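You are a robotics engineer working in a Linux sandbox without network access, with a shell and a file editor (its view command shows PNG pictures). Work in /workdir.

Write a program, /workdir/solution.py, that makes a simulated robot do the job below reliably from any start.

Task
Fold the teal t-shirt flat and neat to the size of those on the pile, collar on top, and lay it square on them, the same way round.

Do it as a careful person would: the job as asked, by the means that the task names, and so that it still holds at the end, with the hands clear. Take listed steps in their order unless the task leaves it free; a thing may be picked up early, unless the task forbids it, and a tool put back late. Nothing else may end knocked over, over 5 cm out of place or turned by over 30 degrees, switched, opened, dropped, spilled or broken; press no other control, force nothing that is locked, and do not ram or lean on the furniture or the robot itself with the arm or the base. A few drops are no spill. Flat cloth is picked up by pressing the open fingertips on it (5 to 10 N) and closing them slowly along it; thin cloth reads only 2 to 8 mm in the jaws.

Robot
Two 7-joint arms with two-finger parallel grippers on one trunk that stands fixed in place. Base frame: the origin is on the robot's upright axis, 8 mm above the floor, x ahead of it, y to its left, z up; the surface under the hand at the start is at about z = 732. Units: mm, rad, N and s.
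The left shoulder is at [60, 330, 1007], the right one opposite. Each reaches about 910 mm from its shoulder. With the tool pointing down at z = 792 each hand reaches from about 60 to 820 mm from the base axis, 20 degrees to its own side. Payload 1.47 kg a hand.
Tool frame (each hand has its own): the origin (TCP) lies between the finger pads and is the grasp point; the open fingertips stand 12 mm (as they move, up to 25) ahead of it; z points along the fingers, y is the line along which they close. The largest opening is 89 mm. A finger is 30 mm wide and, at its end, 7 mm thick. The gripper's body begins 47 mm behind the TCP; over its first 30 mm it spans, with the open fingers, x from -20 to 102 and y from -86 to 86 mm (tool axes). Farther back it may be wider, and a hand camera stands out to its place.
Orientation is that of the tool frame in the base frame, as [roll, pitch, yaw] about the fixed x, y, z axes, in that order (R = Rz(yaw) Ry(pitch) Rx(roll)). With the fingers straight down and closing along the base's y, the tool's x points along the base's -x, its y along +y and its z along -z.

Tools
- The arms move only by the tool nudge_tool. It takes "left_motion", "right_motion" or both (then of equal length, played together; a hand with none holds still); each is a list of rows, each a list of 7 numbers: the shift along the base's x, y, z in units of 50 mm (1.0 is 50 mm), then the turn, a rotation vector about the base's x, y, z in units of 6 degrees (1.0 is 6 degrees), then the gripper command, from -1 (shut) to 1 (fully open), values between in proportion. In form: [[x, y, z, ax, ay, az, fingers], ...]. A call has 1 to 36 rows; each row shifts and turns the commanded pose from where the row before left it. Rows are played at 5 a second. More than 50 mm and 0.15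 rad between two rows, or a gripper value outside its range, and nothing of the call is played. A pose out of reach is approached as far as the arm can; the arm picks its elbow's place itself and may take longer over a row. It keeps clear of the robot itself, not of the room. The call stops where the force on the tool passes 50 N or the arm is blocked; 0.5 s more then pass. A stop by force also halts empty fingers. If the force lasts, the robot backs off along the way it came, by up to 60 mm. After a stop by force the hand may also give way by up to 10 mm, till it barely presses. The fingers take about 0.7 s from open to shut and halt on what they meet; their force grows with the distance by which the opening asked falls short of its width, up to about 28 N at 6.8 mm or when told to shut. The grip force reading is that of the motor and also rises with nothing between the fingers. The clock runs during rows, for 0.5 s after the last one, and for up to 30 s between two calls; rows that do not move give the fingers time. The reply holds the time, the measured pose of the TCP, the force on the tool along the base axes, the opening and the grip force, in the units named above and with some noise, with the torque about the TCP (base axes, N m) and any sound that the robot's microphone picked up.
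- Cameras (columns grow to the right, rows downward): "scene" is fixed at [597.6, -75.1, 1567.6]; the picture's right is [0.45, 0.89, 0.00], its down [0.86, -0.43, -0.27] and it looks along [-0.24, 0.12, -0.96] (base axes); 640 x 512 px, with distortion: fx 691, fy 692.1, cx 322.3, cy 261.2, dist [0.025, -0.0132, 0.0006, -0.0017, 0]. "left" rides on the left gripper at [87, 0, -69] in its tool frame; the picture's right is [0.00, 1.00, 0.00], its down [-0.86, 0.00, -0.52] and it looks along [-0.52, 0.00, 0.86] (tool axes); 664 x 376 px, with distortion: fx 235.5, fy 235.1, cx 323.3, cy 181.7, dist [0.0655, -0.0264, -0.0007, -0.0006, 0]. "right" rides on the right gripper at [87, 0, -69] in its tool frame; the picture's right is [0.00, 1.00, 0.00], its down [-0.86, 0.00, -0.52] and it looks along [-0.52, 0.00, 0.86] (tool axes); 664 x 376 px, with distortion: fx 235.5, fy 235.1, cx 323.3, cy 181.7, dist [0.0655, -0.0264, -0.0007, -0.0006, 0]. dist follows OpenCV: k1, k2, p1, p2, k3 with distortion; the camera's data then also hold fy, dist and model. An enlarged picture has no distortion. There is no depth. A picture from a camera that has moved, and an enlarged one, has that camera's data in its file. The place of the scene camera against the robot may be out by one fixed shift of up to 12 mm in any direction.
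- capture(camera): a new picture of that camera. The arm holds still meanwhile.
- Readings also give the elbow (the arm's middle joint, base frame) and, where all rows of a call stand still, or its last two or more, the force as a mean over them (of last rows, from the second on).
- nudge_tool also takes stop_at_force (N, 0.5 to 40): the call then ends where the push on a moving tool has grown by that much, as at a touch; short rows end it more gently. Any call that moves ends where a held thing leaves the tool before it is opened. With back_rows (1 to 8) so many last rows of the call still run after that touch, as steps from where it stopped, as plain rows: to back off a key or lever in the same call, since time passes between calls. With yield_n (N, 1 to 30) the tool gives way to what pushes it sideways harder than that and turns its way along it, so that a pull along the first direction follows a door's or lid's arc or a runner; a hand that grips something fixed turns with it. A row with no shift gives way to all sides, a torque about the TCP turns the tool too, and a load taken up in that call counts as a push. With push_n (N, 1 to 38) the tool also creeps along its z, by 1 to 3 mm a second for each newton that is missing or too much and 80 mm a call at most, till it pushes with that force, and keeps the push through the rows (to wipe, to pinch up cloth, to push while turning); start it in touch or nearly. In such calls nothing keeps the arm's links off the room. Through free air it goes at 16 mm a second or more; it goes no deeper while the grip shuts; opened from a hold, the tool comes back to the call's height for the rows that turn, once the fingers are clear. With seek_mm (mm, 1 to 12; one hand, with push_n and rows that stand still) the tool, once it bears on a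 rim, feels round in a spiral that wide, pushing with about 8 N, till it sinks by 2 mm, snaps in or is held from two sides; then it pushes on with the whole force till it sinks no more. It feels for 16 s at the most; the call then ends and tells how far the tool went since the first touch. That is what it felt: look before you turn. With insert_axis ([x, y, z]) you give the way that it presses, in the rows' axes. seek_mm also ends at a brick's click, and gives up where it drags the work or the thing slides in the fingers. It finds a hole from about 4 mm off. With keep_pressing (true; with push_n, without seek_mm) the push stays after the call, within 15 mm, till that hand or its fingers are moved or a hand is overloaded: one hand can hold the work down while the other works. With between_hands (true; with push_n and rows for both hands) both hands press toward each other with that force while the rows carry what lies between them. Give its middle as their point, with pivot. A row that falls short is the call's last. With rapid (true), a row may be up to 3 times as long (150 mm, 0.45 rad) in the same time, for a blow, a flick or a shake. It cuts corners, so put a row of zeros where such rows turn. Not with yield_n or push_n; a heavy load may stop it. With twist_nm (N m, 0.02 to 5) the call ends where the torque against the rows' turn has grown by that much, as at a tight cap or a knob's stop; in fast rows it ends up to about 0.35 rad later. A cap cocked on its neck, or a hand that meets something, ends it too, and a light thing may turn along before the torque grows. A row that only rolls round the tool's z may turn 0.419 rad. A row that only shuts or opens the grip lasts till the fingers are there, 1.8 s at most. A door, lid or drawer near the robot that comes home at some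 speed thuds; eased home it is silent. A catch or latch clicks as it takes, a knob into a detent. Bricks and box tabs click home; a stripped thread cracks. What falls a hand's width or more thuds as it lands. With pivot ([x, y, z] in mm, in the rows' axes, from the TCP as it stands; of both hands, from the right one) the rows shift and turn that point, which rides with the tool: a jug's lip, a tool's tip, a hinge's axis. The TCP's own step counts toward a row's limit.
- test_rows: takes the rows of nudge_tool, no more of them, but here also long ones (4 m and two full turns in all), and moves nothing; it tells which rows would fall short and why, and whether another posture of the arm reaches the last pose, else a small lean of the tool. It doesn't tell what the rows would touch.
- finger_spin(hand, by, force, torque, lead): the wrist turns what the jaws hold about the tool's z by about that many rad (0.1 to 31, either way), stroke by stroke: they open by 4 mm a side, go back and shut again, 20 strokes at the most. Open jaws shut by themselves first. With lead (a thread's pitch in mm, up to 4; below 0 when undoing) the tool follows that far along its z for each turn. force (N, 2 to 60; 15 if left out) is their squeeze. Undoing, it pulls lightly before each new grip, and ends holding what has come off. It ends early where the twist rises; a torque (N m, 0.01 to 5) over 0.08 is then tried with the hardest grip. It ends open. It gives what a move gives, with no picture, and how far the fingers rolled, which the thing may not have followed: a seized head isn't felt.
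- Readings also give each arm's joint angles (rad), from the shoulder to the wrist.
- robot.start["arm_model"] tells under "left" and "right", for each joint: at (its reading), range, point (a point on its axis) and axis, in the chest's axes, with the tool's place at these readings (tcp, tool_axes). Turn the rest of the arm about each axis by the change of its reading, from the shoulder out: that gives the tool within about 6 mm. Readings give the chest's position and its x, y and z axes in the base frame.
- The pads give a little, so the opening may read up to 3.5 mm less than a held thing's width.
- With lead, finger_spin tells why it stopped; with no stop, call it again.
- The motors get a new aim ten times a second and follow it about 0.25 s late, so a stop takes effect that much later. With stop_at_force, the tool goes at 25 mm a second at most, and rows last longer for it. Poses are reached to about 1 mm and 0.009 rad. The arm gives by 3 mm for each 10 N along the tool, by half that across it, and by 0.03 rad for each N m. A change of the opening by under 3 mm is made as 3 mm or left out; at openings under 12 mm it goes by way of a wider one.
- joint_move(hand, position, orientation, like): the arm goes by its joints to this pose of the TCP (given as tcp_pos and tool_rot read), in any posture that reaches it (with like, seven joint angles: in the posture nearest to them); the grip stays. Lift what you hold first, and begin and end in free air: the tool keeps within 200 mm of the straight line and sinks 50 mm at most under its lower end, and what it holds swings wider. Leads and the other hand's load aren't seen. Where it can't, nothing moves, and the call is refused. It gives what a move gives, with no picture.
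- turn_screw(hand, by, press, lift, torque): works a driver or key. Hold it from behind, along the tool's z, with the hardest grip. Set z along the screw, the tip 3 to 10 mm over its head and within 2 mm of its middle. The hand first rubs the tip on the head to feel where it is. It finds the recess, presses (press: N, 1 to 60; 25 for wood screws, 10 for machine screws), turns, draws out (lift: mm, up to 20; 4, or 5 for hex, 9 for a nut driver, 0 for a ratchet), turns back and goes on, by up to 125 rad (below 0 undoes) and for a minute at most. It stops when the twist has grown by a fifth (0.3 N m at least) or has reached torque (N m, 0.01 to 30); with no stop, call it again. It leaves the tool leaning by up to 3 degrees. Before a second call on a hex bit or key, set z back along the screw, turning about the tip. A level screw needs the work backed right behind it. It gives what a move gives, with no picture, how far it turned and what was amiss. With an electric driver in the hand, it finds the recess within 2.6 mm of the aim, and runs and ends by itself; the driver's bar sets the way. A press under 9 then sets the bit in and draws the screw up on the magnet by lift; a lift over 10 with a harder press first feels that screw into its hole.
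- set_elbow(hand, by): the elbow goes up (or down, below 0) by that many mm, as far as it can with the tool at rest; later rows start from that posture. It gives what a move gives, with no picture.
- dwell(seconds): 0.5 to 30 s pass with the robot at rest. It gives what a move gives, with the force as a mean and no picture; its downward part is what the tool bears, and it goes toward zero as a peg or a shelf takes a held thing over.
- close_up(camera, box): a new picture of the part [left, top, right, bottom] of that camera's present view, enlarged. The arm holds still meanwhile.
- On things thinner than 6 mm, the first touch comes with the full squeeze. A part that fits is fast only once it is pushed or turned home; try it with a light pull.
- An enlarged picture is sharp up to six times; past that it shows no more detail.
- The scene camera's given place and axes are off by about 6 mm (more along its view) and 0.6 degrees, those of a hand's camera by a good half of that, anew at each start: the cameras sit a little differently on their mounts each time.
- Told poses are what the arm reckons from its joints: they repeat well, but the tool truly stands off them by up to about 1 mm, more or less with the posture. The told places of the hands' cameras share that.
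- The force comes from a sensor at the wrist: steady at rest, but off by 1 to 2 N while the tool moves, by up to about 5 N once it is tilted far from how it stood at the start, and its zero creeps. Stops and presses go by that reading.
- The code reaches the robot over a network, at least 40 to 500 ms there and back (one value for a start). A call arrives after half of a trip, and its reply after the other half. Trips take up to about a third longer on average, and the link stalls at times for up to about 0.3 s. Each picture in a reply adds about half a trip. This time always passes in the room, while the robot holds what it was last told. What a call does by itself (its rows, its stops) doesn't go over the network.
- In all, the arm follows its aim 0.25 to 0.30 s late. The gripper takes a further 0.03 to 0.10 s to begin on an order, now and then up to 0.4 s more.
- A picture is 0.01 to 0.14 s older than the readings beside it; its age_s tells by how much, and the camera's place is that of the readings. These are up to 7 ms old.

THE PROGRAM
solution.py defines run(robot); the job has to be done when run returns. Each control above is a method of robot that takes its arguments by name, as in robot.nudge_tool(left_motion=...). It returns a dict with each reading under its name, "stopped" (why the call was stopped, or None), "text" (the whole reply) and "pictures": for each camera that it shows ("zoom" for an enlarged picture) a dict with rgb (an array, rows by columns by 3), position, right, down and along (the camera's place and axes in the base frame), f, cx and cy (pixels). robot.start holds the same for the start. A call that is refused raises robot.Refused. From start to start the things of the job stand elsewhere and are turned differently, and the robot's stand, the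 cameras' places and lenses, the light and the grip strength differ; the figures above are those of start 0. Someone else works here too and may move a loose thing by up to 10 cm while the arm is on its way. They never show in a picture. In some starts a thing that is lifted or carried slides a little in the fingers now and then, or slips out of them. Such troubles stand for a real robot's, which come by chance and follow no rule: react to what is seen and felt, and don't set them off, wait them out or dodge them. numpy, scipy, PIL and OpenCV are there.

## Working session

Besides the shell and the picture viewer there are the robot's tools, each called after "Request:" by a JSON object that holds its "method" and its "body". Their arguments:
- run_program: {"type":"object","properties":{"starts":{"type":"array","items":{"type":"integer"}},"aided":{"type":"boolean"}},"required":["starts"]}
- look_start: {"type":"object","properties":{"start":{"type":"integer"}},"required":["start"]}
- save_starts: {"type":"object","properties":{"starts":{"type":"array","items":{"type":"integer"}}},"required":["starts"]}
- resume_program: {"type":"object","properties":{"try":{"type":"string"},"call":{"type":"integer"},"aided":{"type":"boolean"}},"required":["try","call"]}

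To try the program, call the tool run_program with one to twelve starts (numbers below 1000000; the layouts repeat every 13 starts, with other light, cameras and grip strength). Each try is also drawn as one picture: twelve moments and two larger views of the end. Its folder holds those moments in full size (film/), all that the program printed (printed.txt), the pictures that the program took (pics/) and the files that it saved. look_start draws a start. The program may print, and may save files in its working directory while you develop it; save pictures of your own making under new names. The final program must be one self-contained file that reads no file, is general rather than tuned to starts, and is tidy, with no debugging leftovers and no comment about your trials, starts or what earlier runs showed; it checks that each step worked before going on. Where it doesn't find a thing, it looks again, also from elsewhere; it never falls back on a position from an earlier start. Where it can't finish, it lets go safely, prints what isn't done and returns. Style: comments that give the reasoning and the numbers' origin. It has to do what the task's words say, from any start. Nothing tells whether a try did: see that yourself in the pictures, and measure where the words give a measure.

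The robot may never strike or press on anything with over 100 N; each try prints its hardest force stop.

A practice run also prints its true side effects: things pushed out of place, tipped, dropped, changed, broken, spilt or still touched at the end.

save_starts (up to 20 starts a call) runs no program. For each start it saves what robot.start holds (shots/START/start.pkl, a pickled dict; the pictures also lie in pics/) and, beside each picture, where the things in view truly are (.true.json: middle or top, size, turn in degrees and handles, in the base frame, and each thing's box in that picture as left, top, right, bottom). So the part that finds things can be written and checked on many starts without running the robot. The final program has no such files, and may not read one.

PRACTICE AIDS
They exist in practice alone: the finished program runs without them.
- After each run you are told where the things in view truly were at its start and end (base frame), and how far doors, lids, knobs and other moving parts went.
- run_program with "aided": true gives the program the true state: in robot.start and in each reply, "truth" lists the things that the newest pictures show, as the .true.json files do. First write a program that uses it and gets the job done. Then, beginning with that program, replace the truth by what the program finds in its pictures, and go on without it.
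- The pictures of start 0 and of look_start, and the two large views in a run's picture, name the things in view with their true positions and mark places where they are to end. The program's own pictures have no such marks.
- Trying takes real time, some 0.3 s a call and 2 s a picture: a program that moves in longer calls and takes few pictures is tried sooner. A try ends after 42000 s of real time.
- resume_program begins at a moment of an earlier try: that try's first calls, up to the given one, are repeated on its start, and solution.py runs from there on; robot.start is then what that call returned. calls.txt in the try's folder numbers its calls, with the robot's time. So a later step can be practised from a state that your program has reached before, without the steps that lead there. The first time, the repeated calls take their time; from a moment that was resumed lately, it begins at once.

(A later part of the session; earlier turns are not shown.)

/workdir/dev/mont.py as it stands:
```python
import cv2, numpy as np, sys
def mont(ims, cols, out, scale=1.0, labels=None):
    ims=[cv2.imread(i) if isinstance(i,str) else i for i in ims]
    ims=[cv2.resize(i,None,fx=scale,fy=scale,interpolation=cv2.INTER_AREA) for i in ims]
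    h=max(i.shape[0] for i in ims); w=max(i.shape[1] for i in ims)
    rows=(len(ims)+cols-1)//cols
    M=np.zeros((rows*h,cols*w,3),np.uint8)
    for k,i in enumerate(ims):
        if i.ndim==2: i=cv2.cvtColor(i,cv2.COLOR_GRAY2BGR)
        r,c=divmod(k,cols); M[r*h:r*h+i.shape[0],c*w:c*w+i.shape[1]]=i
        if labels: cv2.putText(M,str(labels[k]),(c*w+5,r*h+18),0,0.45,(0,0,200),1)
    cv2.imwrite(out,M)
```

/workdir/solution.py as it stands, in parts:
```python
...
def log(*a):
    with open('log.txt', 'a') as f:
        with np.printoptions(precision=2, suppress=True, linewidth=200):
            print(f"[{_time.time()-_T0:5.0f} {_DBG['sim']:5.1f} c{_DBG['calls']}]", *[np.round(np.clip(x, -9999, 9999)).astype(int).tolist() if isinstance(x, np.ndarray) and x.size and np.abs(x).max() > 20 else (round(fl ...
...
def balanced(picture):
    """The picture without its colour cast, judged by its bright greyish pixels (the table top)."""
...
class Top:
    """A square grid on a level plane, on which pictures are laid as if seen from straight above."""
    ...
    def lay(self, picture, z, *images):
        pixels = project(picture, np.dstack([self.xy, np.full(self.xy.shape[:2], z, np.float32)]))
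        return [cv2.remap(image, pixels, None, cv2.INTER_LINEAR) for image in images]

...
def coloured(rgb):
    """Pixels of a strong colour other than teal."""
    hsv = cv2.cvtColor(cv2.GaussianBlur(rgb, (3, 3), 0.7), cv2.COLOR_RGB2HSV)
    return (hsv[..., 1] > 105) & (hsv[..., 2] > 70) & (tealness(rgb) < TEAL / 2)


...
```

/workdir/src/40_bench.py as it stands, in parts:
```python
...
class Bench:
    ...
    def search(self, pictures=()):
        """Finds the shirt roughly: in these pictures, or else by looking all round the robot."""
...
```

```bash
cd /workdir && sed -n 1,260p src/50_job.py
```

```text
# -------------------------------------------------------------------- the job

V = dict(u=165, sbite=18, hemu=88, cuffu=(88, 86), cend=16, top=130, hbite=26, hend=16, short=26, rounds=12, stroke=30, over=12, slack=10, cu=52, grow=6, rake=0.25, low=8, open=44, margin=35, tries=2, back=1.06, sag=50, behind=25, one=False, obite=40, ov=-8, drag=((215, 40), (150, 45), (100, 55), (45, 58), (10, 38), (-8, 18), (-8, 8)), dpace=25, du=-2, steady=1.3, half1=None, cuffv=(295, 345), solo=None, redo=False, mess=None) #D


class Lay:
    """Where cloth is trailed out: its held edge ends at origin, and it runs off from there along `along`."""

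    def __init__(self, origin, line, side):
        # line points from the right hand to the left; the cloth lies to its left (side 1) or right (-1).
        self.origin, self.line, self.side = origin, line, side
        self.along = direction(line + side * np.pi / 2)

    def place(self, left, back):
        return self.origin + np.multiply.outer(back, self.along) + np.multiply.outer(left, direction(self.line))


class Job(Bench):

    # Spreading the shirt out

    def folding_effort(self, spot):
        """How hard it is to fold a flat shirt whose own point (u, v) lies at spot(u, v)."""
        cost = 0.5 * self.effort(spot(65, 400), spot(-65, 400)) + 0.2 * self.effort(spot(65, 30), spot(-65, 30))
        for hem, cuff in ((spot(side * HEM[0], 35), spot(side * 225, 310)) for side in (1, -1)):
            cost += 0.3 * np.minimum(self.effort(hem, cuff), 400 + self.effort(hem) + self.effort(cuff))
            cost += 3 * np.maximum(60 - self.plan.read(self.off_pile, cuff), 0) + np.maximum(30 - self.plan.read(self.on_table, cuff), 0)
        return cost

    def places_to_lay(self, shape, span, sides, later):
        """Where cloth of this shape can be laid, best first. later(lay) is the cost of the next steps there."""
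        arms = self.arms
        depth = shape[:, 1].max()
        cover = traced(shape, 45)
        cover = np.vstack([cover, (cover + cover.mean(0)) / 2])
        places = self.plan.xy[::3, ::3].reshape(-1, 2)
        places = places[(self.room(places) > -15) & (self.effort(places) < 200)]
        found = []
        for line, side in itertools.product(np.radians(np.arange(20, 161, 10)), sides):
            lay = Lay(places, line, side)
            under = Lay(places[:, None], line, side).place(*cover.T)
            cost = later(lay) + 3 * np.maximum(55 - self.plan.read(self.off_pile, under).min(1), 0)
            margin = self.plan.read(self.on_table, under).min(1)
            cost += 0.6 * np.maximum(45 - margin, 0) + np.maximum(5 - margin, 0) ** 2 / 10
            ends, starts = ([lay.place(left, back) for left in (span / 2, -span / 2)] for back in (0, 0.95 * depth + 25))
            for hand, end, start in zip(HANDS, ends, starts):
                cost += 0.5 * arms.lean_needed(hand, end, self.z) + 0.1 * arms.lean_needed(hand, start, self.z + depth)
                cost += np.abs(norm(end - arms.shoulder[hand][:2]) - 520) / 100
            cost += 200 * np.maximum(0.35 - self.abreast(*starts), 0) + 60 * (1 - self.abreast(*ends))
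            found.append((cost.min(), Lay(places[np.argmin(cost)], line, side)))
        found.sort(key=lambda option: option[0])
        log('lays', [(int(c), int(np.degrees(l.line)), int(l.side)) for c, l in found[:5]]) #D
        return [lay for cost, lay in found[:6] if cost < 600]

    def spread(self, spots, depth, lays, give, heap=False, back=0.95):
        """Lifts the shirt by two spots (the left hand's first), pulls them apart by up to `give`, and trails it out."""
        arms = self.arms
        if not all(spots):
            raise OutOfReach("the hands cannot get to the cloth there")
        left, right = (grips[0].place for grips in spots)
        span, middle, first = norm(left - right), (left + right) / 2, np.pi / 2 + wrap(bearing(left - right) - np.pi / 2)
        top, run = depth + 30, back * depth

        def step(grip, centre, line, span, height):
            place = centre + (span if grip.hand == "left" else -span) / 2 * direction(line)
            return place, height, self.twisted(grip, place, line - first)

        def over(grip, back, span, height):
            return step(grip, lay.place(0, back), lay.line, span, height)

        def trail(grip, span):
            # The last step goes back a little, or what hangs ahead of the fingers would be tucked under.
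            return [over(grip, back, span, height) for back, height in
                    ((run, depth), (run - 0.37 * depth, 0.52 * depth), (run - 0.95 * depth + 65, 50), (-V['over'], 35), (0, 7))]

        def route(_, grip):
            start = lay.place(0, run)
            return [(grip.place, 25, STRAIGHT)] + [
                step(grip, middle + (start - middle) * share, first + (lay.line - first) * share, span - 8, top * share ** 0.6)
                for share in (0.33, 0.66, 1)] + trail(grip, span)[1::2]

        for lay in lays:
            try:
                grips, steps = self.choose(spots, route, tests=4)
                break
            except OutOfReach:
                continue
        else:
            raise OutOfReach("there is no place in reach to lay the shirt")
        log('lay', lay.origin, np.degrees(lay.line), lay.along, span) #D

        def poses(*both):
            return {hand: self.held(grip, *mine) for (hand, grip), mine in zip(grips.items(), both)}

        self.pinch(grips, steps, heap)
        self.go([(steps[0], 30)] + [(lifted, 60) for lifted in steps[1:4]])
        self.check_hold(HANDS)
        # 2.5 N pulls the edge straight. The hands run on a little, and a pinch lets go at about 6 N.
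        arms.go([(poses(*(over(grip, run, min(span + give, 520), top) for grip in grips.values())), 4)],
                stop_at_force=2.5)
        self.check_hold(HANDS)
        span = norm(np.subtract(*(arms.aim[hand].point + arms.aim[hand].rot @ grips[hand].spot for hand in HANDS))) - V['slack']
        log('span', span) #D
        path = [(poses(*both), CARRY) for both in zip(*(trail(grip, span) for grip in grips.values()))]
        self.where = lay.place(0, depth / 2)
        self.go(path + self.release(path[-1][0], [-lay.along] * 2, 22))
        return lay.along

    def face_down(self, sight, left, right):
        """The sides of the line between two held places on which the shirt may be laid, to come face down."""
        side = leftward(unit(left - right)) @ (sight.centre - left)
        if abs(side) < 90:  # it is still a heap
            return 1, -1
        return [-np.sign(side) if sight.print_area > 500 else np.sign(side)]

    def by_corners(self, sight, corners, heap):
        spots = []
        for hand, corner in zip(HANDS, corners):
            inward = sight.inward(corner)
            spots.append(self.grips(corner + 16 * inward, leftward(inward), 50, 1.35, sweep=False, hands=[hand])
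                         if heap else self.edge_grips(corner, inward, 30, 1.0, hands=[hand]))
        # Held wide, as by its sleeves, a shirt hangs less deep than by its hem.
        span, depth = (380, 370) if heap else (450, 350) if norm(corners[0] - corners[1]) > 350 else (270, NECK[1])
        shape = OUTLINE - (0, 15) if span == 270 else np.array([(-1, 0), (1, 0), (0.8, 1), (-0.8, 1)]) * (span / 2 + 30, depth - 20)
        lays = self.places_to_lay(shape, span, self.face_down(sight, *corners),
                                  lambda lay: 0.7 * self.effort(lay.place(150, depth - 50), lay.place(-150, depth - 50)))
        return self.spread(spots, depth, lays, 260, heap=True)

    def corner_pairs(self, sight, trailing):
        """Pairs of corners to take a shapeless shirt by, best first.

        What hung lowest, and now trails, is the shirt's other end, so taking its two corners soon leads to the hem."""
        way = np.zeros(2) if trailing is None else trailing
        pairs = sorted(itertools.combinations([tip for tip, _ in sight.tips()], 2),
                       key=lambda pair: -norm(pair[0] - pair[1]) - sum(pair) @ way)
        if trailing is not None:
            pairs.insert(0, [sight.edge[np.argmax(sight.edge @ (way + side * leftward(way)))] for side in (0.8, -0.8)])
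        return [(a, b) for a, b in pairs if norm(a - b) > 120][:6]

    def by_shoulders(self, sight, shoulders, neck):
        """Hung by its shoulders, the shirt loses its twists and its sleeves fall out."""
        span = norm(shoulders[0] - shoulders[1])
        depth = np.interp(span / 2, (NECK[0], CUFF_TOP[0]), (NECK[1], CUFF_TOP[1])) + 10
        shape = (0, depth - 25) - np.clip(OUTLINE, (-HEM[0], 0), (HEM[0], NECK[1]))
        spots = [self.edge_grips(place, unit(neck.place((0, -330)) - place), V['sbite'], 1.0, hands=[hand])
                 for hand, place in zip(HANDS, shoulders)]
        lays = self.places_to_lay(shape, span, self.face_down(sight, *shoulders),
                                  lambda lay: self.folding_effort(lambda u, v: lay.place(u, depth - 25 - v)))
        return self.spread(spots, depth, lays, 70, back=V['back'])

    def drag(self, sight, corner, stages):
        """Takes the shirt with one hand by a corner, carries that through (place, height) stages and lets it go."""
        inward = sight.inward(corner)
        grips, steps = self.choose(
            [self.grips(corner + 22 * inward, leftward(inward), 50, 1.35, sweep=False)],
            lambda _, grip: [(place, height, STRAIGHT) for place, height in [(grip.place, 30)] + stages])
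        self.pinch(grips, steps, heap=True)
        self.where = (stages[-2][0] + stages[-1][0]) / 2 if len(stages) > 2 else sight.centre
        self.go([(step, CARRY) for step in steps] + self.release(steps[-1], [-inward], 0))

    def bring(self, sight, pair, trailing):
        """Drags the one of two corners that its hand hardly gets to into that hand's reach."""
        hand, corner = max(zip(HANDS, pair), key=lambda option: self.strain(*option))
        goal = self.free_place(corner, 45, lambda places: 6 * self.strain(hand, places))
        log('bring', hand, corner, goal) #D
        if self.strain(hand, corner) < 30 or not 30 < norm(goal - corner) < 260:
            raise OutOfReach("dragging a corner would not help")
        self.drag(sight, corner, [(goal, 30), (goal, 8)])
        return trailing

    def fetch(self, sight):
        """Lifts the shirt with one hand, by whatever corner it reaches, and trails it out between the two hands."""
        far = OTHER[self.nearer(sight.centre)] if len(self.hands) == 2 else self.hands[0]
        start = self.free_place(sight.centre, 90, lambda places: 3 * self.strain(far, places)
                                + np.abs(norm(places - self.arms.shoulder[far][:2]) - 550) * 2)
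        end = self.free_place(sight.centre, 130, lambda places: 5 * np.abs(norm(places - start) - 260)
                              + 3 * self.effort(*[places, 0 * places + start][:len(self.hands)]))
        log('fetch', start, end) #D
        for corner in sorted((tip for tip, _ in sight.tips()), key=self.effort) + [sight.edge[0]]:
            if V['mess'] is not None: corner = sight.centre + V['mess']; V['mess'] = None; end = start #D
            with contextlib.suppress(OutOfReach):
                return self.drag(sight, corner, [(sight.centre, 520), (start, 520), (start, 400), (end, 30)])
        raise GiveUp("the hands cannot get to the shirt")

    def open_out(self, sight, ways):
        """Spreads the shirt in the first of these ways that is in reach; returns that way and where the shirt trails."""
        for step, pair, more in ways:
            _DBG['name'] = step.__name__.replace('by_', ''); log('by', _DBG['name']) #D
            with contextlib.suppress(OutOfReach):
                return step, step(sight, pair if self.hands_for(*pair) == HANDS else pair[::-1], more)
        _DBG['name'] = 'fetch'; log('by fetch') #D
        return self.fetch, self.fetch(sight)

    def flatten(self):
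        """Gets the shirt flat and face down where it can be folded; returns the sight of it and its frame."""
        trailing, hung, limit = None, 0, 3.2
        for _ in range(V['rounds']):
            sight, ways = self.look(), []
            if neck := sight.neck():
                shirt, miss = fit_outline(sight.edge, BODY_TRACE, [Frame(neck.place((0, -NECK[1])), neck.angle)])
                effort = self.folding_effort(lambda u, v: shirt.place((u, v)))
                log('flat?', miss, min(sight.reach(shirt, (side, 0), 200, 380) for side in (1, -1)), effort, sight.area, self.room(shirt.place(BODY_TRACE)).min()) #D
                if hung: stereo(self, 'flat', sight.centre, 0, 480, 140, 240) #D
                # A flat body misses its outline by 2 to 3 mm, one with a tucked corner by 4. What hanging does not cure
                # is put up with in the end. A curled sleeve does no harm, as it ends up inside the folds.
                if (hung and miss < limit and sight.print_area < 300
                        and effort < 520 and self.room(shirt.place(BODY_TRACE)).min() > -15):
                    return sight, shirt
                trailing = -neck.along
                if hung < 2:
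                    ways.append((self.by_shoulders, sight.beside(neck, V['u']), neck))
            ways += [(self.by_corners, pair, trailing is None) for pair in self.corner_pairs(sight, trailing)]
            if ways and trailing is not None:
                ways.insert(1, (self.bring, ways[0][1], trailing))
            if V['mess'] is not None: ways = [] #D
            try:
                step, trailing = self.open_out(sight, ways)
                hung = {self.by_shoulders: hung + 1, self.bring: hung}.get(step, 0)
                limit += 0.35 * (step == self.by_shoulders)
            except Setback as setback:
                log('setback', setback) #D
                self.let_go()
                trailing = None
        self.look() #D
        raise GiveUp("the shirt would not lie flat")

    # Folding

    def fold(self, spots, creases, way, top, end, tilt, stroke, attempt, draw=0.0):
        """Carries spots along `way`, each to its mirror image in its crease, and strokes them down there.

        With draw, the whole shirt is first pulled that far the other way."""
        def route(number, grip):
            radius = (creases[number] - grip.place) @ way
            height = top or 15 + 0.5 * radius
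            steps = [(grip.place + (2 * radius * share - draw) * way, rise * height + (1 - rise) * end[number] * (share > 0.5),
                      swing(-way, tilt * min(1, 1.5 * share)))
                     for share, rise in ((0.03, 0.3), (0.15, 0.7), (0.35, 1), (0.65, 1), (0.85, 0.7), (0.97, 0.3), (1, 0))]
            return [(grip.place - back * way, 20, STRAIGHT) for back in (0, draw) if draw] + steps

        grips, steps = self.choose(spots, route)
        self.pinch(grips, steps, deeper=0.5 * attempt, least=1.4)  # two layers read 2 mm; a single one slips out
        self.go([(step, 35) for step in steps])
        self.go(self.release(steps[-1], [way] * 2, stroke))

    @staticmethod
    def as_strip(shirt, touched, folded, sight):
        """Checks that the shirt lies flat with these sides folded in; returns the sight of it and its frame."""
        unmoved = np.all([side * BODY_TRACE[:, 0] < 70 for side in touched], 0)
        creases = [(side * V['hemu'], v) for side in folded for v in range(10, 400, 20)]
        shirt, miss = fit_outline(sight.edge, np.vstack([BODY_TRACE[unmoved], *creases]),
                                  [shirt, Frame(sight.centre - 210 * shirt.along, shirt.angle)])
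        own = shirt.own(sight.edge)
        log('widths', miss, np.ptp(own[:, 1]), np.array([[sight.reach(shirt, (s, 0), v - 10, v + 10) for v in (15, 100, 200, 300, 385)] for s in (1, -1)])) #D
        if miss > 6.5 or abs(np.ptp(own[:, 1]) - NECK[1]) > 22:
            raise Setback("the shirt no longer lies flat")
        for side in touched:
            narrowest = min(sight.reach(shirt, (side, 0), v - 10, v + 10) for v in (100, 200, 300, 385))
            # The first crease may run a little askew, for the second is made parallel to it.
            widest = np.max(side * own[:, 0] - (len(folded) < 2) * 0.05 * (NECK[1] - own[:, 1]))
```

```bash
cd /workdir && sed -n 260,490p src/50_job.py
```

```text
            widest = np.max(side * own[:, 0] - (len(folded) < 2) * 0.05 * (NECK[1] - own[:, 1]))
            if narrowest < 72 or side in folded and widest > WIDTH / 2 + 12:
                raise Setback("a side is not folded as it should be")
        return sight, shirt

    def fold_side(self, side, sight, shirt, attempt):
        """Folds in what still sticks out on one side: by cuff and hem at once, or else by the first of them."""
        out = side * shirt.across
        own = shirt.own(sight.edge)
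        cuff = np.clip(own[np.argmax(side * own[:, 0] * (own[:, 1] > 230)), 1] - 10, *V['cuffv'])
        hem = 45 + 8 * attempt
        other = sight.reach(shirt, (-side, 0), hem, hem + 20)
        second = other < HEM[0] - 25

        def part(v):
            u, end = (V['hemu'] - second * max(other - 92, 0), 7) if v == hem else (86, 16) if second else (88, 9)
            edge = sight.edge_along(shirt.place((0, v)), out)
            edge = edge - max(12 - self.plan.read(self.on_table, edge), 0) * out  # what overhangs cannot be pinched
            log('side', shirt.own(edge).round()) #D
            if side * shirt.own(edge)[0] < u + 30:
                raise OutOfReach("nothing sticks out there")
            return self.edge_grips(edge, -out, 18 + 3 * attempt + 4 * (v == hem)), shirt.place((side * u, 0)), end

        for marks in [(cuff, hem)] * (attempt < 3) + [(cuff,), (CUFF_LOW[1] + 25,), (hem,)]:
            with contextlib.suppress(OutOfReach):
                spots, creases, ends = zip(*map(part, marks))
                return self.fold(spots, creases, -out, None, ends, 0.5, 15, attempt)
        raise OutOfReach("the hands cannot fold the side in as it lies")

    def fold_in_half(self, sight, shirt, attempt):
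        # The strip's own middle line, from its two ends.
        ends = [shirt.place(((sight.reach(shirt, (1, 0), v - 30, v + 30) - sight.reach(shirt, (-1, 0), v - 30, v + 30)) / 2, v))
                for v in (60, 350)]
        strip = Frame(sight.edge_along(ends[0], -shirt.along), bearing(ends[1] - ends[0]))
        neck = sight.reach(strip, (0, 1), -70, 70)
        edges = [sight.edge_along(strip.place((side * (sight.reach(strip, (side, 0), 360, 390) - 19), 350)), strip.along)
                 for side in (1, -1)]
        beyond = NECK[1] - CORNER[1] + V['short']
        crease = strip.place((0, (neck - beyond) / 2))
        draw = min(range(0, 161, 40), key=lambda draw: draw / 5 + self.effort(*strip.place([(72, draw - 50), (-72, draw - 50)])) ** 2 / 200)
        log('half', neck, draw, [strip.own(e).round() for e in edges]) #D
        self.where = strip.place((0, 80 + draw))
        spots = [self.edge_grips(edge, -strip.along, V['hbite'] + 3 * attempt, 1.15) for edge in edges]
        for pull in (draw, draw / 2, draw + 40, 0):
            with contextlib.suppress(OutOfReach):
                return self.fold(spots, [crease] * 2, -strip.along, V['top'], [V['hend']] * 2, 0, 28, attempt, pull)
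        raise OutOfReach("the hands cannot fold the shirt in half where it lies")

    @staticmethod
    def as_packet(angle, sight):
        """Checks that the shirt is folded to the pile's size, print up; returns the sight of it and its frame."""
        packet, miss = fit_outline(sight.edge, traced(FOLDED, 5), [Frame(sight.centre, angle)])
        size = np.ptp(packet.own(sight.edge), axis=0)
        log('size', size, miss, sight.print_area, sight.area / size.prod()) #D
        if sight.area < 0.85 * size.prod() or np.abs(size - (WIDTH, LENGTH)).max() > 24 or sight.print_area < 1000:
            raise Setback("the folded shirt is not the size and shape of the others")
        return sight, packet

    # Putting it on the pile

    def carry(self, sight, packet, attempt):
        """Peels the folded shirt up by both sides, lets it hang and rolls it down onto the pile, fold first."""
        fold, collar = -sight.reach(packet, (0, -1), -60, 60), sight.reach(packet, (0, 1), -70, 70)
        drop = 412 - (collar - fold) - V['margin']
        edges = [sight.edge_along(packet.place((0, fold + drop)), side * packet.across) for side in (1, -1)]
        packet = Frame(packet.place((packet.own(np.mean(edges, 0))[0], fold)), packet.angle)
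        goal = Frame(self.pile.place((V['du'], (fold - collar) / 2 + 2)), self.pile.angle)
        twist, half, top = wrap(goal.angle - packet.angle), norm(edges[0] - edges[1]) / 2, self.pile_height
        log('packet', collar - fold, 2 * half, np.degrees(twist)) #D

        def route(_, grip):
            u = packet.own(grip.place)[0]
            u += np.sign(u) * V['grow']
            steps = [(packet.place((u, drop * np.cos(a) + 25 * np.sin(a))), grip.z - self.z + 10 + drop * np.sin(a), STRAIGHT) for a in (0.15, 0.6, 1.1)]
            for share in (0, 0.33, 0.66, 1):
                frame = Frame(packet.place((0, 20)) * (1 - share) + goal.place((0, -V['behind'])) * share, packet.angle + twist * share)
                steps.append((frame.place((u, 0)), drop + top + 35, turn(UP, twist * share)))
            return steps + [(goal.place((u, drop * np.cos(a) - V['behind'] * np.sin(a))), top + V['low'] + (drop - V['sag']) * np.sin(a), turn(UP, twist))
                            for a in (1.57, 1.1, 0.7, 0.35, 0.12, 0)]

        for apart in range(2 * V['cu'] - 12 * min(attempt, 1), 120, 6):
            with contextlib.suppress(OutOfReach):
                grips, steps = self.choose([self.edge_grips(edge, -side * packet.across, half - apart / 2, 0.4, rake=V['rake'])
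                                            for side, edge in zip((1, -1), edges)], route, steady=V['steady'])
                break
        else:
            raise OutOfReach("the two hands cannot carry the shirt to the pile")
        # All the layers keep the jaws over 6 mm apart. With under 5, the lower half is loose and would fall open.
        self.pinch(grips, steps, layers=3, deeper=0.5 * attempt, least=5.6 if attempt < 2 else 4)
        self.go([(step, 35) for step in steps[:7]])
        self.check_hold(grips)
        if attempt < 2 and self.pile_moved(self.arms.picture(self.nearer(goal.origin)), 12):
            self.go([(step, 30) for step in steps[5::-1]] + self.release(steps[0], [packet.across, -packet.across], V['stroke'], V['open']))
            self.measure_pile()
            raise Setback("the pile has been moved")
        self.go([(step, 30) for step in steps[7:]])
        self.where = self.pile.origin
        self.go(self.release(steps[-1], [goal.across, -goal.across], V['stroke'], V['open']))

    def beside_pile(self, sight):
        return self.pile.place((np.sign(self.pile.own(sight.centre)[0]) * (WIDTH + 90), -10))

    def draw_onto_pile(self, sight, packet, attempt):
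        """With one hand: takes the side next to the pile by its middle, and draws the shirt up over the pile's edge."""
        side = -np.sign(self.pile.own(sight.centre)[0])
        beside = self.beside_pile(sight)
        if not self.ground(sight.centre) and norm(sight.centre - beside) > 30:
            self.slide(sight, beside, wrap(self.pile.angle - packet.angle))
            sight, packet = self.as_packet(self.pile.angle, self.look(8))
        own = packet.own(sight.edge)
        packet = Frame(packet.place((own.min(0) + own.max(0)) / 2), packet.angle)
        edge = sight.edge_along(packet.place((0, V['ov'])), side * packet.across)
        twist, way = turn(UP, wrap(self.pile.angle - packet.angle)), -side * self.pile.own(packet.origin)[0]

        def route(_, grip):
            u, v = packet.own(grip.place)
            return [(grip.place, grip.z - self.z + 20, STRAIGHT)] + [
                (self.pile.place((u - side * back, v)), self.pile_height + height, twist) for back, height in V['drag'] if back < way]

        grips, steps = self.choose([self.edge_grips(edge, -side * packet.across, V['obite'], 0.3, rake=V['rake'])], route)
        self.pinch(grips, steps, layers=3, deeper=0.5 * attempt, least=4)
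        self.go([(step, V['dpace']) for step in steps])
        self.where = self.pile.origin
        self.go(self.release(steps[-1], [side * self.pile.across], V['stroke'], V['open']))

    def stack(self, sight, packet, attempt):
        try:
            if V['one']: raise OutOfReach #D
            self.carry(sight, packet, attempt)
        except OutOfReach:
            self.draw_onto_pile(sight, packet, attempt)
        _DBG['name'] = 'placed' #D

    def as_stacked(self, sight):
        """Checks that the shirt lies on the pile, square and still folded."""
        if not self.ground(sight.centre):
            raise Setback("the shirt is not on the pile")
        own = self.pile.own(sight.edge)
        log('placed', own.min(0), own.max(0), sight.area / np.ptp(own, axis=0).prod()) #D
        if _DBG['name'] == 'patted': side_view(self, self.nearer(self.pile.origin)) #D
        if V['redo'] and _DBG['name'] == 'patted': V.update(redo=False); raise Setback('test') #D
        self.as_packet(self.pile.angle, sight)
        beyond = np.array([own.max(0), -own.min(0)]) - (WIDTH / 2, LENGTH / 2)
        if beyond.max() > 16 or beyond.min() < -20:
            raise Setback("the shirt does not lie square on the pile")
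        return sight

    def pat(self, sight):
        """Presses down what stands up, such as the loop of the fold. Friction between the layers keeps it down."""
        places, thickness = self.relief(sight)
        log('thick', np.percentile(thickness, [50, 90, 99, 100])) #D
        for _ in range(5):
            if thickness.max() > 26:
                place = places[np.argmax(thickness)]
                thickness[norm(places - place) < 50] = 0
                self.press(self.pile.place(np.clip(self.pile.own(place), (-65, -95), (65, 80))), self.pile.across)

    # The whole job

    def insist(self, step, seen, before, after):
        """Does a step and returns what after() makes of the sight. If it failed, it is tried again as long
        as before() finds the shirt as it was."""
        for attempt in range(4):
            try:
                step(*seen, attempt)
            except OutOfReach:
                raise
            except Setback as setback:
                log('setback', setback); _DBG['name'] = 'again' #D
                self.let_go()
            sight = self.look(8)
            try:
                return after(sight)
            except Setback as setback:
                log('setback', setback) #D
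                trouble = setback
            try:
                seen = before(sight)
            except Setback:
                break
        raise trouble

    def turn_round(self, sight, packet):
        # Turned, its corners sweep 145 mm. The arms work best together straight ahead of the trunk.
        both = all(norm(self.pile.origin - shoulder[:2]) < 960 for shoulder in self.arms.shoulder.values())
        goal = self.free_place(sight.centre if both else self.beside_pile(sight), 160, lambda places: both * norm(places - (540, -30)) ** 2 / 100)
        self.slide(sight, goal, wrap(self.pile.angle - packet.angle))

    def fold_and_stack(self):
        partial = functools.partial
        sight, shirt = self.flatten()
        _DBG['shirt'] = (shirt.origin.tolist(), float(shirt.angle)) #D
        first = max((1, -1), key=lambda side: self.effort(*shirt.place([(side * HEM[0], 35), (side * 225, 310)])) > 200)
        for *folded, side in ((first,), (first, -first)):
            touched = partial(self.as_strip, shirt, folded + [side])
            _DBG['name'] = f'side{side}' #D
            sight, shirt = self.insist(partial(self.fold_side, side), (sight, shirt),
                                       partial(touched, folded), partial(touched, folded + [side]))
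        _DBG['name'] = 'half' #D
        sight, packet = self.insist(self.fold_in_half, (sight, shirt),
                                    partial(self.as_strip, shirt, (1, -1), (1, -1)), partial(self.as_packet, shirt.angle + np.pi))
        self.turn_round(sight, packet)
        self.measure_pile()
        seen = self.as_packet(self.pile.angle, self.look(8))
        self.relief(seen[0]); _DBG['name'] = 'placed' #D
        self.pat(self.insist(self.stack, seen, partial(self.as_packet, self.pile.angle), self.as_stacked))
        _DBG['name'] = 'patted' #D
        self.relief(self.as_stacked(self.look(8)))


def run(robot):
    V.update(VARIANTS.get(round(10 * robot.start['pictures']['scene']['position'][0]), {})); log('variant', V) #D
    job = Job(robot)
    try:
        job.survey()
        for _ in range(V['tries']):
            try:
                return job.fold_and_stack()
            except Setback as setback:
                log('restart', setback); _DBG['name'] = 'restart' #D
                trouble = setback
                job.let_go()
    except (Setback, GiveUp) as reason:
        import traceback; log(traceback.format_exc()) #D
        trouble = reason
        job.let_go()
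    print("Not done:", trouble)
```

```bash
cd /workdir && cat dev/b3.sh dev/S.sh dev/ed.py dev/m.sh dev/ms.sh dev/z.py dev/tp.py; ls; ls tries 2>/dev/null | tail -15
```

```text
cd /workdir; dev/build.sh 00_head.py 05_dbg.py 10_see.py 20_arms.py 30_shirt.py 40_bench.py 50_job.py
for d in $(ls -d /workdir/runs/$1_* | sort -V); do echo -n "== ${d##*start}: "; grep -E "\] (lay |fetch|flat\?|setback|restart|size|placed|look (sh|co))" $d/log.txt | sed -E 's/^\[[^]]*\] //; /^lay /d; s/look corners ([0-9]+)...\..*/C\1/; s/look shoulders.*/S/; s/^fetch.*/F/; s/([0-9]{2,})\.[0-9]+/\1/g; s/setback (the )?/!/; s/^(!.{22}).*/\1/; s/^(restart.{30}).*/\1/; s/, /,/g; s/flat\? ([0-9.]+) [0-9]+ ([0-9.]+).*/(\1,\2)/; s/size (\[[^]]*\]) [0-9.]+ [0-9.]+/\1/' | uniq | tr '\n' ' ' | cut -c1-${2:-500}; done
def sub(f,a,b,n=1):
    s=open(f).read(); assert s.count(a)>=1,(f,a); open(f,'w').write(s.replace(a,b) if n==0 else s.replace(a,b,n))
def between(f,a,b,new):
    s=open(f).read(); i=s.index(a); j=s.index(b,i) if b else len(s); open(f,'w').write(s[:i]+new+s[j:])
A,B,J,SE,SH,H='src/20_arms.py','src/40_bench.py','src/50_job.py','src/10_see.py','src/30_shirt.py','src/00_head.py'
bash /workdir/dev/b3.sh; for s in "$@"; do (mkdir -p /tmp/m/$s; cd /tmp/m/$s; rm -f *; OMP_NUM_THREADS=1 python3 /workdir/dev/t_m.py $s) & done; wait
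for s in "$@"; do echo "== $s $(grep -E "\] lay " /tmp/m/$s/log.txt | tail -1 | cut -c18-60) $(grep -E "no way|\] placed " /tmp/m/$s/log.txt | cut -c18-60 | tail -3 | tr '\n' ' ') $(grep -oE "\] grips [0-9.]+" /tmp/m/$s/log.txt | awk '{print $3}' | tr '\n' ' ')"; done
import sys,glob,re,os; sys.path.insert(0,'/workdir/dev')
from mont import *
# z.py 'run dir glob' regex scale cols
fs=[f for d in sorted(glob.glob('/workdir/runs/'+sys.argv[1]),key=lambda d:(d.split('/')[-1][:3],int(re.findall(r'start(\d+)',d)[0]))) for f in sorted(glob.glob(d+'/z*.jpg')) if re.search(sys.argv[2],os.path.basename(f))]
mont(fs,int(sys.argv[4]),'/workdir/view/o.png',float(sys.argv[3]),[f.split('/')[-2].replace('start','')+' '+os.path.basename(f)[1:-4] for f in fs])
import sys,re,glob,numpy as np
np.set_printoptions(precision=0,suppress=True,linewidth=200)
for f in sorted(glob.glob(f'/workdir/runs/{sys.argv[1]}/log.txt'),key=lambda d:int(re.findall(r'start(\d+)',d)[0])):
    z=None
    for l in open(f):
        if '] felt' in l and z is None: z=float(l.split()[-1])
        m=re.search(r'truth ('+sys.argv[2]+r') (\{.*)',l)
        if m:
            t=eval(m.group(2)); c=np.array(t['centre']); n=np.array(t['neck']); a=(n-c)[:2]; a/=np.linalg.norm(a); R=np.array([[a[1],-a[0],0],[a[0],a[1],0],[0,0,1]])
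            o=lambda p:((np.array(p)-[c[0],c[1],z or 734])@R.T).round().astype(int).tolist()
            print(f.split('/')[-2][9:],m.group(1)[:5],'cz',int(c[2]-(z or 734)),'top',int(t['top_z']-(z or 734)),'neck',o(n)[1:],'cor',*sorted(o(t['corners']),key=lambda p:(p[1]>0,p[0])),'hem',*o(t['own_corners'][:2]))
__pycache__
dev
old
pics
runs
shots
solution.py
src
start0
view
```

```bash
cd /workdir && bash dev/S.sh 032 | cut -c1-900
```

```text
== 0: C103 C135 (4.15,13) S (2.25,18) [193,231] 0.9 [191,231] 0.91 placed [-90,-110] [103,121] 0.91 [194,231] 0.91 placed [-91,-111] [102,121] 0.91 [192,232] 0.91 
== 7: C91 C129 (5.8,7.4) S (1.86,28) [193,224] 0.91 [190,229] 0.91 placed [-103,-116] [101,116] 0.89 [203,231] 0.9 placed [-102,-118] [100,116] 0.91 restart test C67 C129 (10,12) S (4.09,5.61) S (3.24,5.03) [200,214] 0.92 [200,216] 0.92 placed [-105,-108] [106,116] 0.88 [211,222] 0.89 placed [-104,-110] [105,116] 0.89 [209,222] 0.9 
== 14: C93 C131 (4.95,10) S (2.25,14) [192,222] 0.93 [195,226] 0.92 placed [-98,-113] [105,118] 0.91 [203,232] 0.91 placed [-98,-116] [104,121] 0.91 [203,236] 0.91 
== 21: == 27: C97 C134 (3.14,8.46) S (2.48,13) [201,222] 0.9 [200,222] 0.91 placed [-104,-121] [99,114] 0.89 [203,235] 0.89 placed [-102,-122] [100,114] 0.9 [202,237] 0.9 
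== 29: C98 C132 (5.24,9.43) S (2.37,16) !a side is not folded a restart the hands cannot fold the sid C67 C124 (6.99,17) S C138 (2.45,42) S (2.76,19) [195,225] 0.89 [194,224] 0.89 placed [-98,-118] [101,111] 0.87 [198,229] 0.87 placed [-98,-119] [101,113] 0.88 [198,231] 0.88 
== 34: C106 C135 (3.9,660) S (6.45,77) S (4.71,91) !right hand has no clot C26 C98 C107 C116 (16,701) S (3.0,27) !shirt no longer lies f restart the shirt no longer lies flat (22,31) S C90 (18,72) !jaws caught too little S (15,90) !jaws caught too little S (15,101) !jaws caught too little S (15,686) !jaws caught too little S (17,684) S C134 (2.75,376) S (2.78,28) [185,220] 0.94 [186,221] 0.93 placed [-93,-111] [101,116] 0.92 [194,226] 0.92 placed [-94,-113] [101,115] 0.92 [195,228] 0.92 
== 48: C92 C128 (8.14,19) S (2.15,30) !shirt no longer lies f restart the shirt no longer lies flat (18,68) S C120 C134 (3.62,724) S (2.57,32) !a side is not folded a restart the hands cannot fold the sid 
== 62: C93 C133 (5.25,22) S (2.64,25) !jaws caught too little [179,428] 0.93 !folded shirt is not th [187,228] 0.91 [188,232] 0.92 placed [-90,-115] [115,111] 0.86 [205,223] 0.87 !shirt does not lie squ [205,223] 0.87 placed [-98,-117] [103,112] 0.89 [202,231] 0.88 placed [-98,-118] [103,111] 0.89 [201,231] 0.88 
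== 75: C93 C139 (3.09,6.08) S (2.67,14) [196,228] 0.91 [197,221] 0.91 placed [-100,-116] [101,113] 0.9 [199,232] 0.9 placed [-99,-116] [102,114] 0.91 [197,232] 0.92 
== 88: F C84 C98 C119 (12,1062) S C134 (4.03,834) S (3.05,258) !a side is not folded a restart a side is not folded as it sh C76 (21,1084) S C112 (14,1340) S C138 (2.57,836) S (2.82,256) !a side is not folded a restart a side is not folded as it sh 
== 101: F C83 C124 (8.96,823) C129 (8.48,846) S (4.16,272) S (4.06,253) C136 (2.3,834) C139 (2.29,826) S (1.86,252) !a side is not folded a [190,211] 0.9 [194,212] 0.89 placed [-113,-106] [96,109] 0.86 [194,216] 0.92 !shirt does not lie squ [194,216] 0.92 placed [-110,-110] [96,103] 0.88 [204,214] 0.88 placed [-110,-111] [95,105] 0.88 [204,217] 0.88 
```

```bash
cd /workdir && python3 - <<'E'
import sys,glob; sys.path.insert(0,'dev')
from mont import *
import re,os
fs=[f for s in (29,48,88) for f in sorted(glob.glob(f'runs/032_start{s}/z*.jpg')) if re.search('side-?1|rflat',f) and 'xside' not in f]
print(len(fs))
mont(fs,7,'view/o.png',0.42,[f.split('/')[-2][9:]+' '+os.path.basename(f)[1:-4] for f in fs])
E
```

```text
19
```

View /workdir/view/o.png

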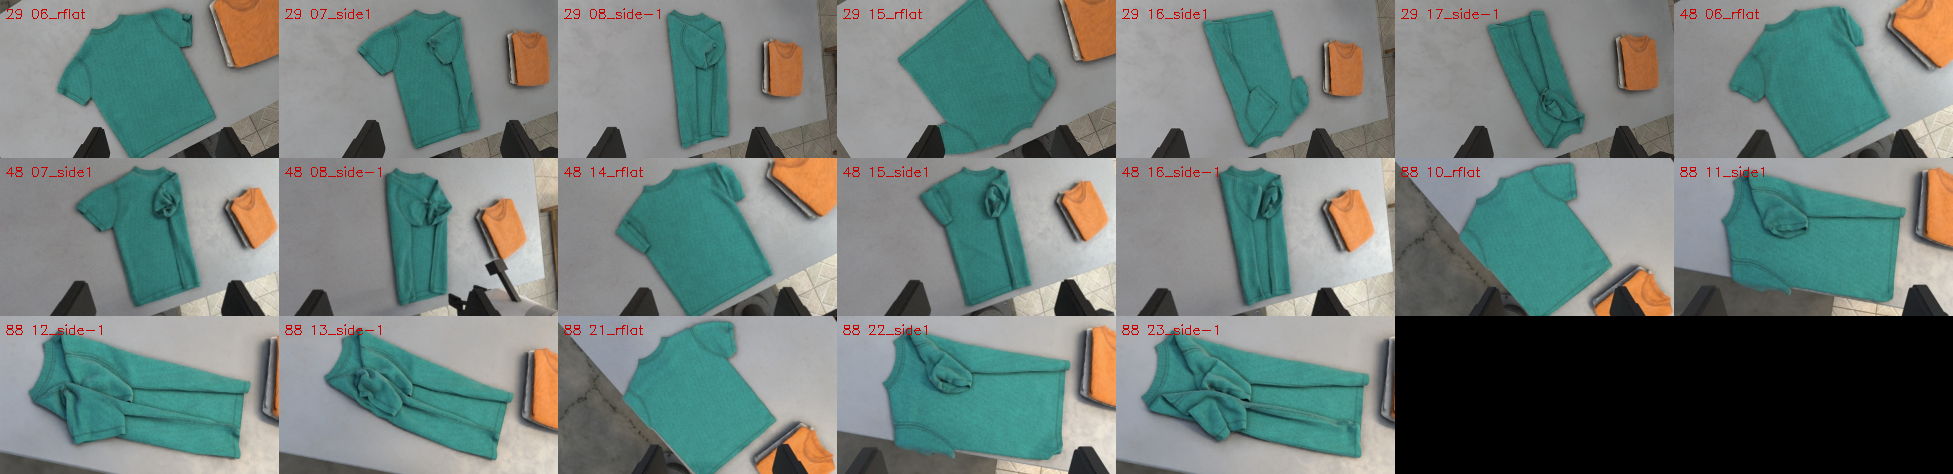

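```bash
cd /workdir && grep -h "\] pile \[" runs/032_start21/log.txt | cut -c1-110; for r in 029 032; do for d in runs/${r}_*; do echo -n "${d##*/}: "; grep -h "\] pile \[" $d/log.txt | sed -E 's/.*\] pile \[[^]]*\] [-0-9.]+ ([0-9.]+) (\[[^]]*\]).*/\1\2/' | tr '\n' ' '; echo; done; done; ls runs/032_start21 runs/032_start21/pics
```

```text
[   13  16.6 c9] pile [709, -270] 17.95 6.24 [176, 212] {'name': 'folded orange t-shirt', 'centre': [712.0, -2
[   14  18.2 c11] pile [708, -270] 18.45 5.22 [178, 215] {'name': 'folded orange t-shirt', 'centre': [712.0, -
[   16  20.5 c13] pile [708, -271] 18.0 6.24 [176, 212] {'name': 'folded orange t-shirt', 'centre': [712.0, -2
[   18  21.9 c15] pile [708, -271] 19.05 5.91 [176, 214] {'name': 'folded orange t-shirt', 'centre': [712.0, -
[   22  26.0 c19] pile [709, -270] 18.34 6.21 [176, 212] {'name': 'folded orange t-shirt', 'centre': [712.0, -
[   24  28.4 c21] pile [708, -270] 18.48 5.17 [178, 215] {'name': 'folded orange t-shirt', 'centre': [712.0, -
[   26  30.0 c23] pile [708, -270] 18.11 6.26 [176, 212] {'name': 'folded orange t-shirt', 'centre': [712.0, -
[   28  32.2 c25] pile [708, -270] 18.29 5.81 [176, 214] {'name': 'folded orange t-shirt', 'centre': [712.0, -
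[   34  38.1 c29] pile [708, -270] 18.51 6.39 [175, 212] {'name': 'folded orange t-shirt', 'centre': [712.0, -
[   35  39.8 c31] pile [708, -269] 18.34 5.2 [178, 215] {'name': 'folded orange t-shirt', 'centre': [712.0, -2
[   37  42.2 c33] pile [709, -271] 18.34 6.3 [175, 212] {'name': 'folded orange t-shirt', 'centre': [712.0, -2
[   39  44.4 c35] pile [708, -270] 18.77 5.66 [176, 215] {'name': 'folded orange t-shirt', 'centre': [712.0, -
029_start1: 3.02[183, 220] 2.93[182, 221] 
029_start10: 4.3[179, 216] 4.23[179, 217] 
029_start13: 2.49[184, 223] 2.78[182, 221] 
029_start23: 2.97[182, 219] 
029_start26: 4.13[180, 217] 4.07[180, 217] 
029_start36: 2.99[182, 221] 2.69[183, 220] 
029_start4: 3.08[182, 220] 2.75[183, 221] 
029_start49: 3.85[180, 217] 
029_start5: 3.36[182, 219] 3.48[181, 219] 
029_start6: 3.31[181, 220] 3.63[180, 218] 
029_start8: 2.5[185, 223] 2.43[185, 224] 
029_start9: 2.62[184, 221] 2.74[183, 221] 
032_start0: 2.82[182, 221] 2.99[182, 220] 
032_start101: 4.76[178, 215] 4.11[180, 217] 
032_start14: 2.67[184, 222] 2.49[184, 222] 
032_start21: 6.24[176, 212] 5.22[178, 215] 6.24[176, 212] 5.91[176, 214] 6.21[176, 212] 5.17[178, 215] 6.26[176, 212] 5.81[176, 214] 6.39[175, 212] 5.2[178, 215] 6.3[175, 212] 5.66[176, 215] 
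032_start27: 2.79[183, 222] 2.95[182, 220] 
032_start29: 2.12[185, 223] 2.29[186, 223] 
032_start34: 3.56[181, 219] 3.16[182, 219] 
032_start48: 2.67[183, 221] 
032_start62: 4.98[178, 215] 4.59[179, 216] 
032_start7: 3.2[182, 220] 3.5[181, 218] 3.42[181, 220] 
032_start75: 2.8[182, 221] 2.57[183, 222] 
032_start88: 4.82[179, 215] 
runs/032_start21:
calls.txt
film
film.png
log.txt
pics
printed.txt
solution.py

runs/032_start21/pics:
000_left.json
000_left.png
000_right.json
000_right.png
000_scene.json
000_scene.png
004_left.json
004_left.png
005_right.json
005_right.png
011_right.json
011_right.png
013_right.json
013_right.png
016_right.json
016_right.png
018_right.json
018_right.png
021_right.json
021_right.png
023_right.json
023_right.png
025_right.json
025_right.png
028_right.json
028_right.png
030_right.json
030_right.png
033_left.json
033_left.png
035_right.json
035_right.png
037_right.json
037_right.png
040_right.json
040_right.png
042_right.json
042_right.png
```

```bash
cd /workdir && cat > /tmp/p.py <<'E'
import sys,json,numpy as np,cv2,glob
sys.path.insert(0,'/workdir'); import os; os.chdir('/tmp')
import solution as S
def load(f):
    j=json.load(open(f[:-4]+'.json')); j={k:(np.array(v) if isinstance(v,list) else v) for k,v in j.items()}
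    j['rgb']=cv2.imread(f)[...,::-1].copy(); return S.balanced(j)
out=[]
for run,n,pl in (('032_start21','011_right',(709,-270)),('032_start29',None,None),('032_start62',None,None),('032_start101',None,None)):
    L=[l for l in open(f'/workdir/runs/{run}/log.txt') if '] pile [' in l][0]
    pl=eval(L.split('] pile ')[1].split(']')[0]+']')
    f=sorted(glob.glob(f'/workdir/runs/{run}/pics/01*.png'))[0]
    p=load(f); top=S.Top(pl,160,0.8)
    rgb=top.lay(p,734+32,p['rgb'])[0]; m=top.lay(p,734+32,S.coloured(p['rgb']).astype(np.float32))[0]>0.5
    im=rgb[...,::-1].copy(); cv2.drawContours(im,cv2.findContours(m.astype(np.uint8),cv2.RETR_LIST,cv2.CHAIN_APPROX_NONE)[0],-1,(255,0,0),1)
    out.append(im); print(run,f[-13:],p['f'],L[-300:])
cv2.imwrite('/workdir/view/o.png',np.hstack(out))
E
python3 /tmp/p.py
```

```text
032_start21 011_right.png 235.5 [   13  16.6 c9] pile [709, -270] 17.95 6.24 [176, 212] {'name': 'folded orange t-shirt', 'centre': [712.0, -269.0, 774.0], 'size': [189.0, 229.0, 21.0], 'yaw': -72.0, 'tilt': 0, 'foot_top_z': [763.0, 784.0]}

032_start29 011_right.png 235.5 [   16  17.7 c9] pile [594, -344] -8.1 2.12 [185, 223] {'name': 'folded orange t-shirt', 'centre': [596.0, -344.0, 766.0], 'size': [189.0, 229.0, 21.0], 'yaw': -98.0, 'tilt': 0, 'foot_top_z': [756.0, 776.0]}

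032_start62 011_right.png 235.5 [   14  16.7 c9] pile [629, -520] -6.5 4.98 [178, 215] {'name': 'folded orange t-shirt', 'centre': [629.0, -524.0, 766.0], 'size': [189.0, 229.0, 21.0], 'yaw': -97.0, 'tilt': 0, 'foot_top_z': [755.0, 776.0]}

032_start101 011_right.png 235.5 [   16  17.5 c9] pile [453, -648] -50.61 4.76 [178, 215] {'name': 'folded orange t-shirt', 'centre': [450.0, -646.0, 775.0], 'size': [189.0, 229.0, 21.0], 'yaw': -142.0, 'tilt': 0, 'foot_top_z': [765.0, 786.0]}
```

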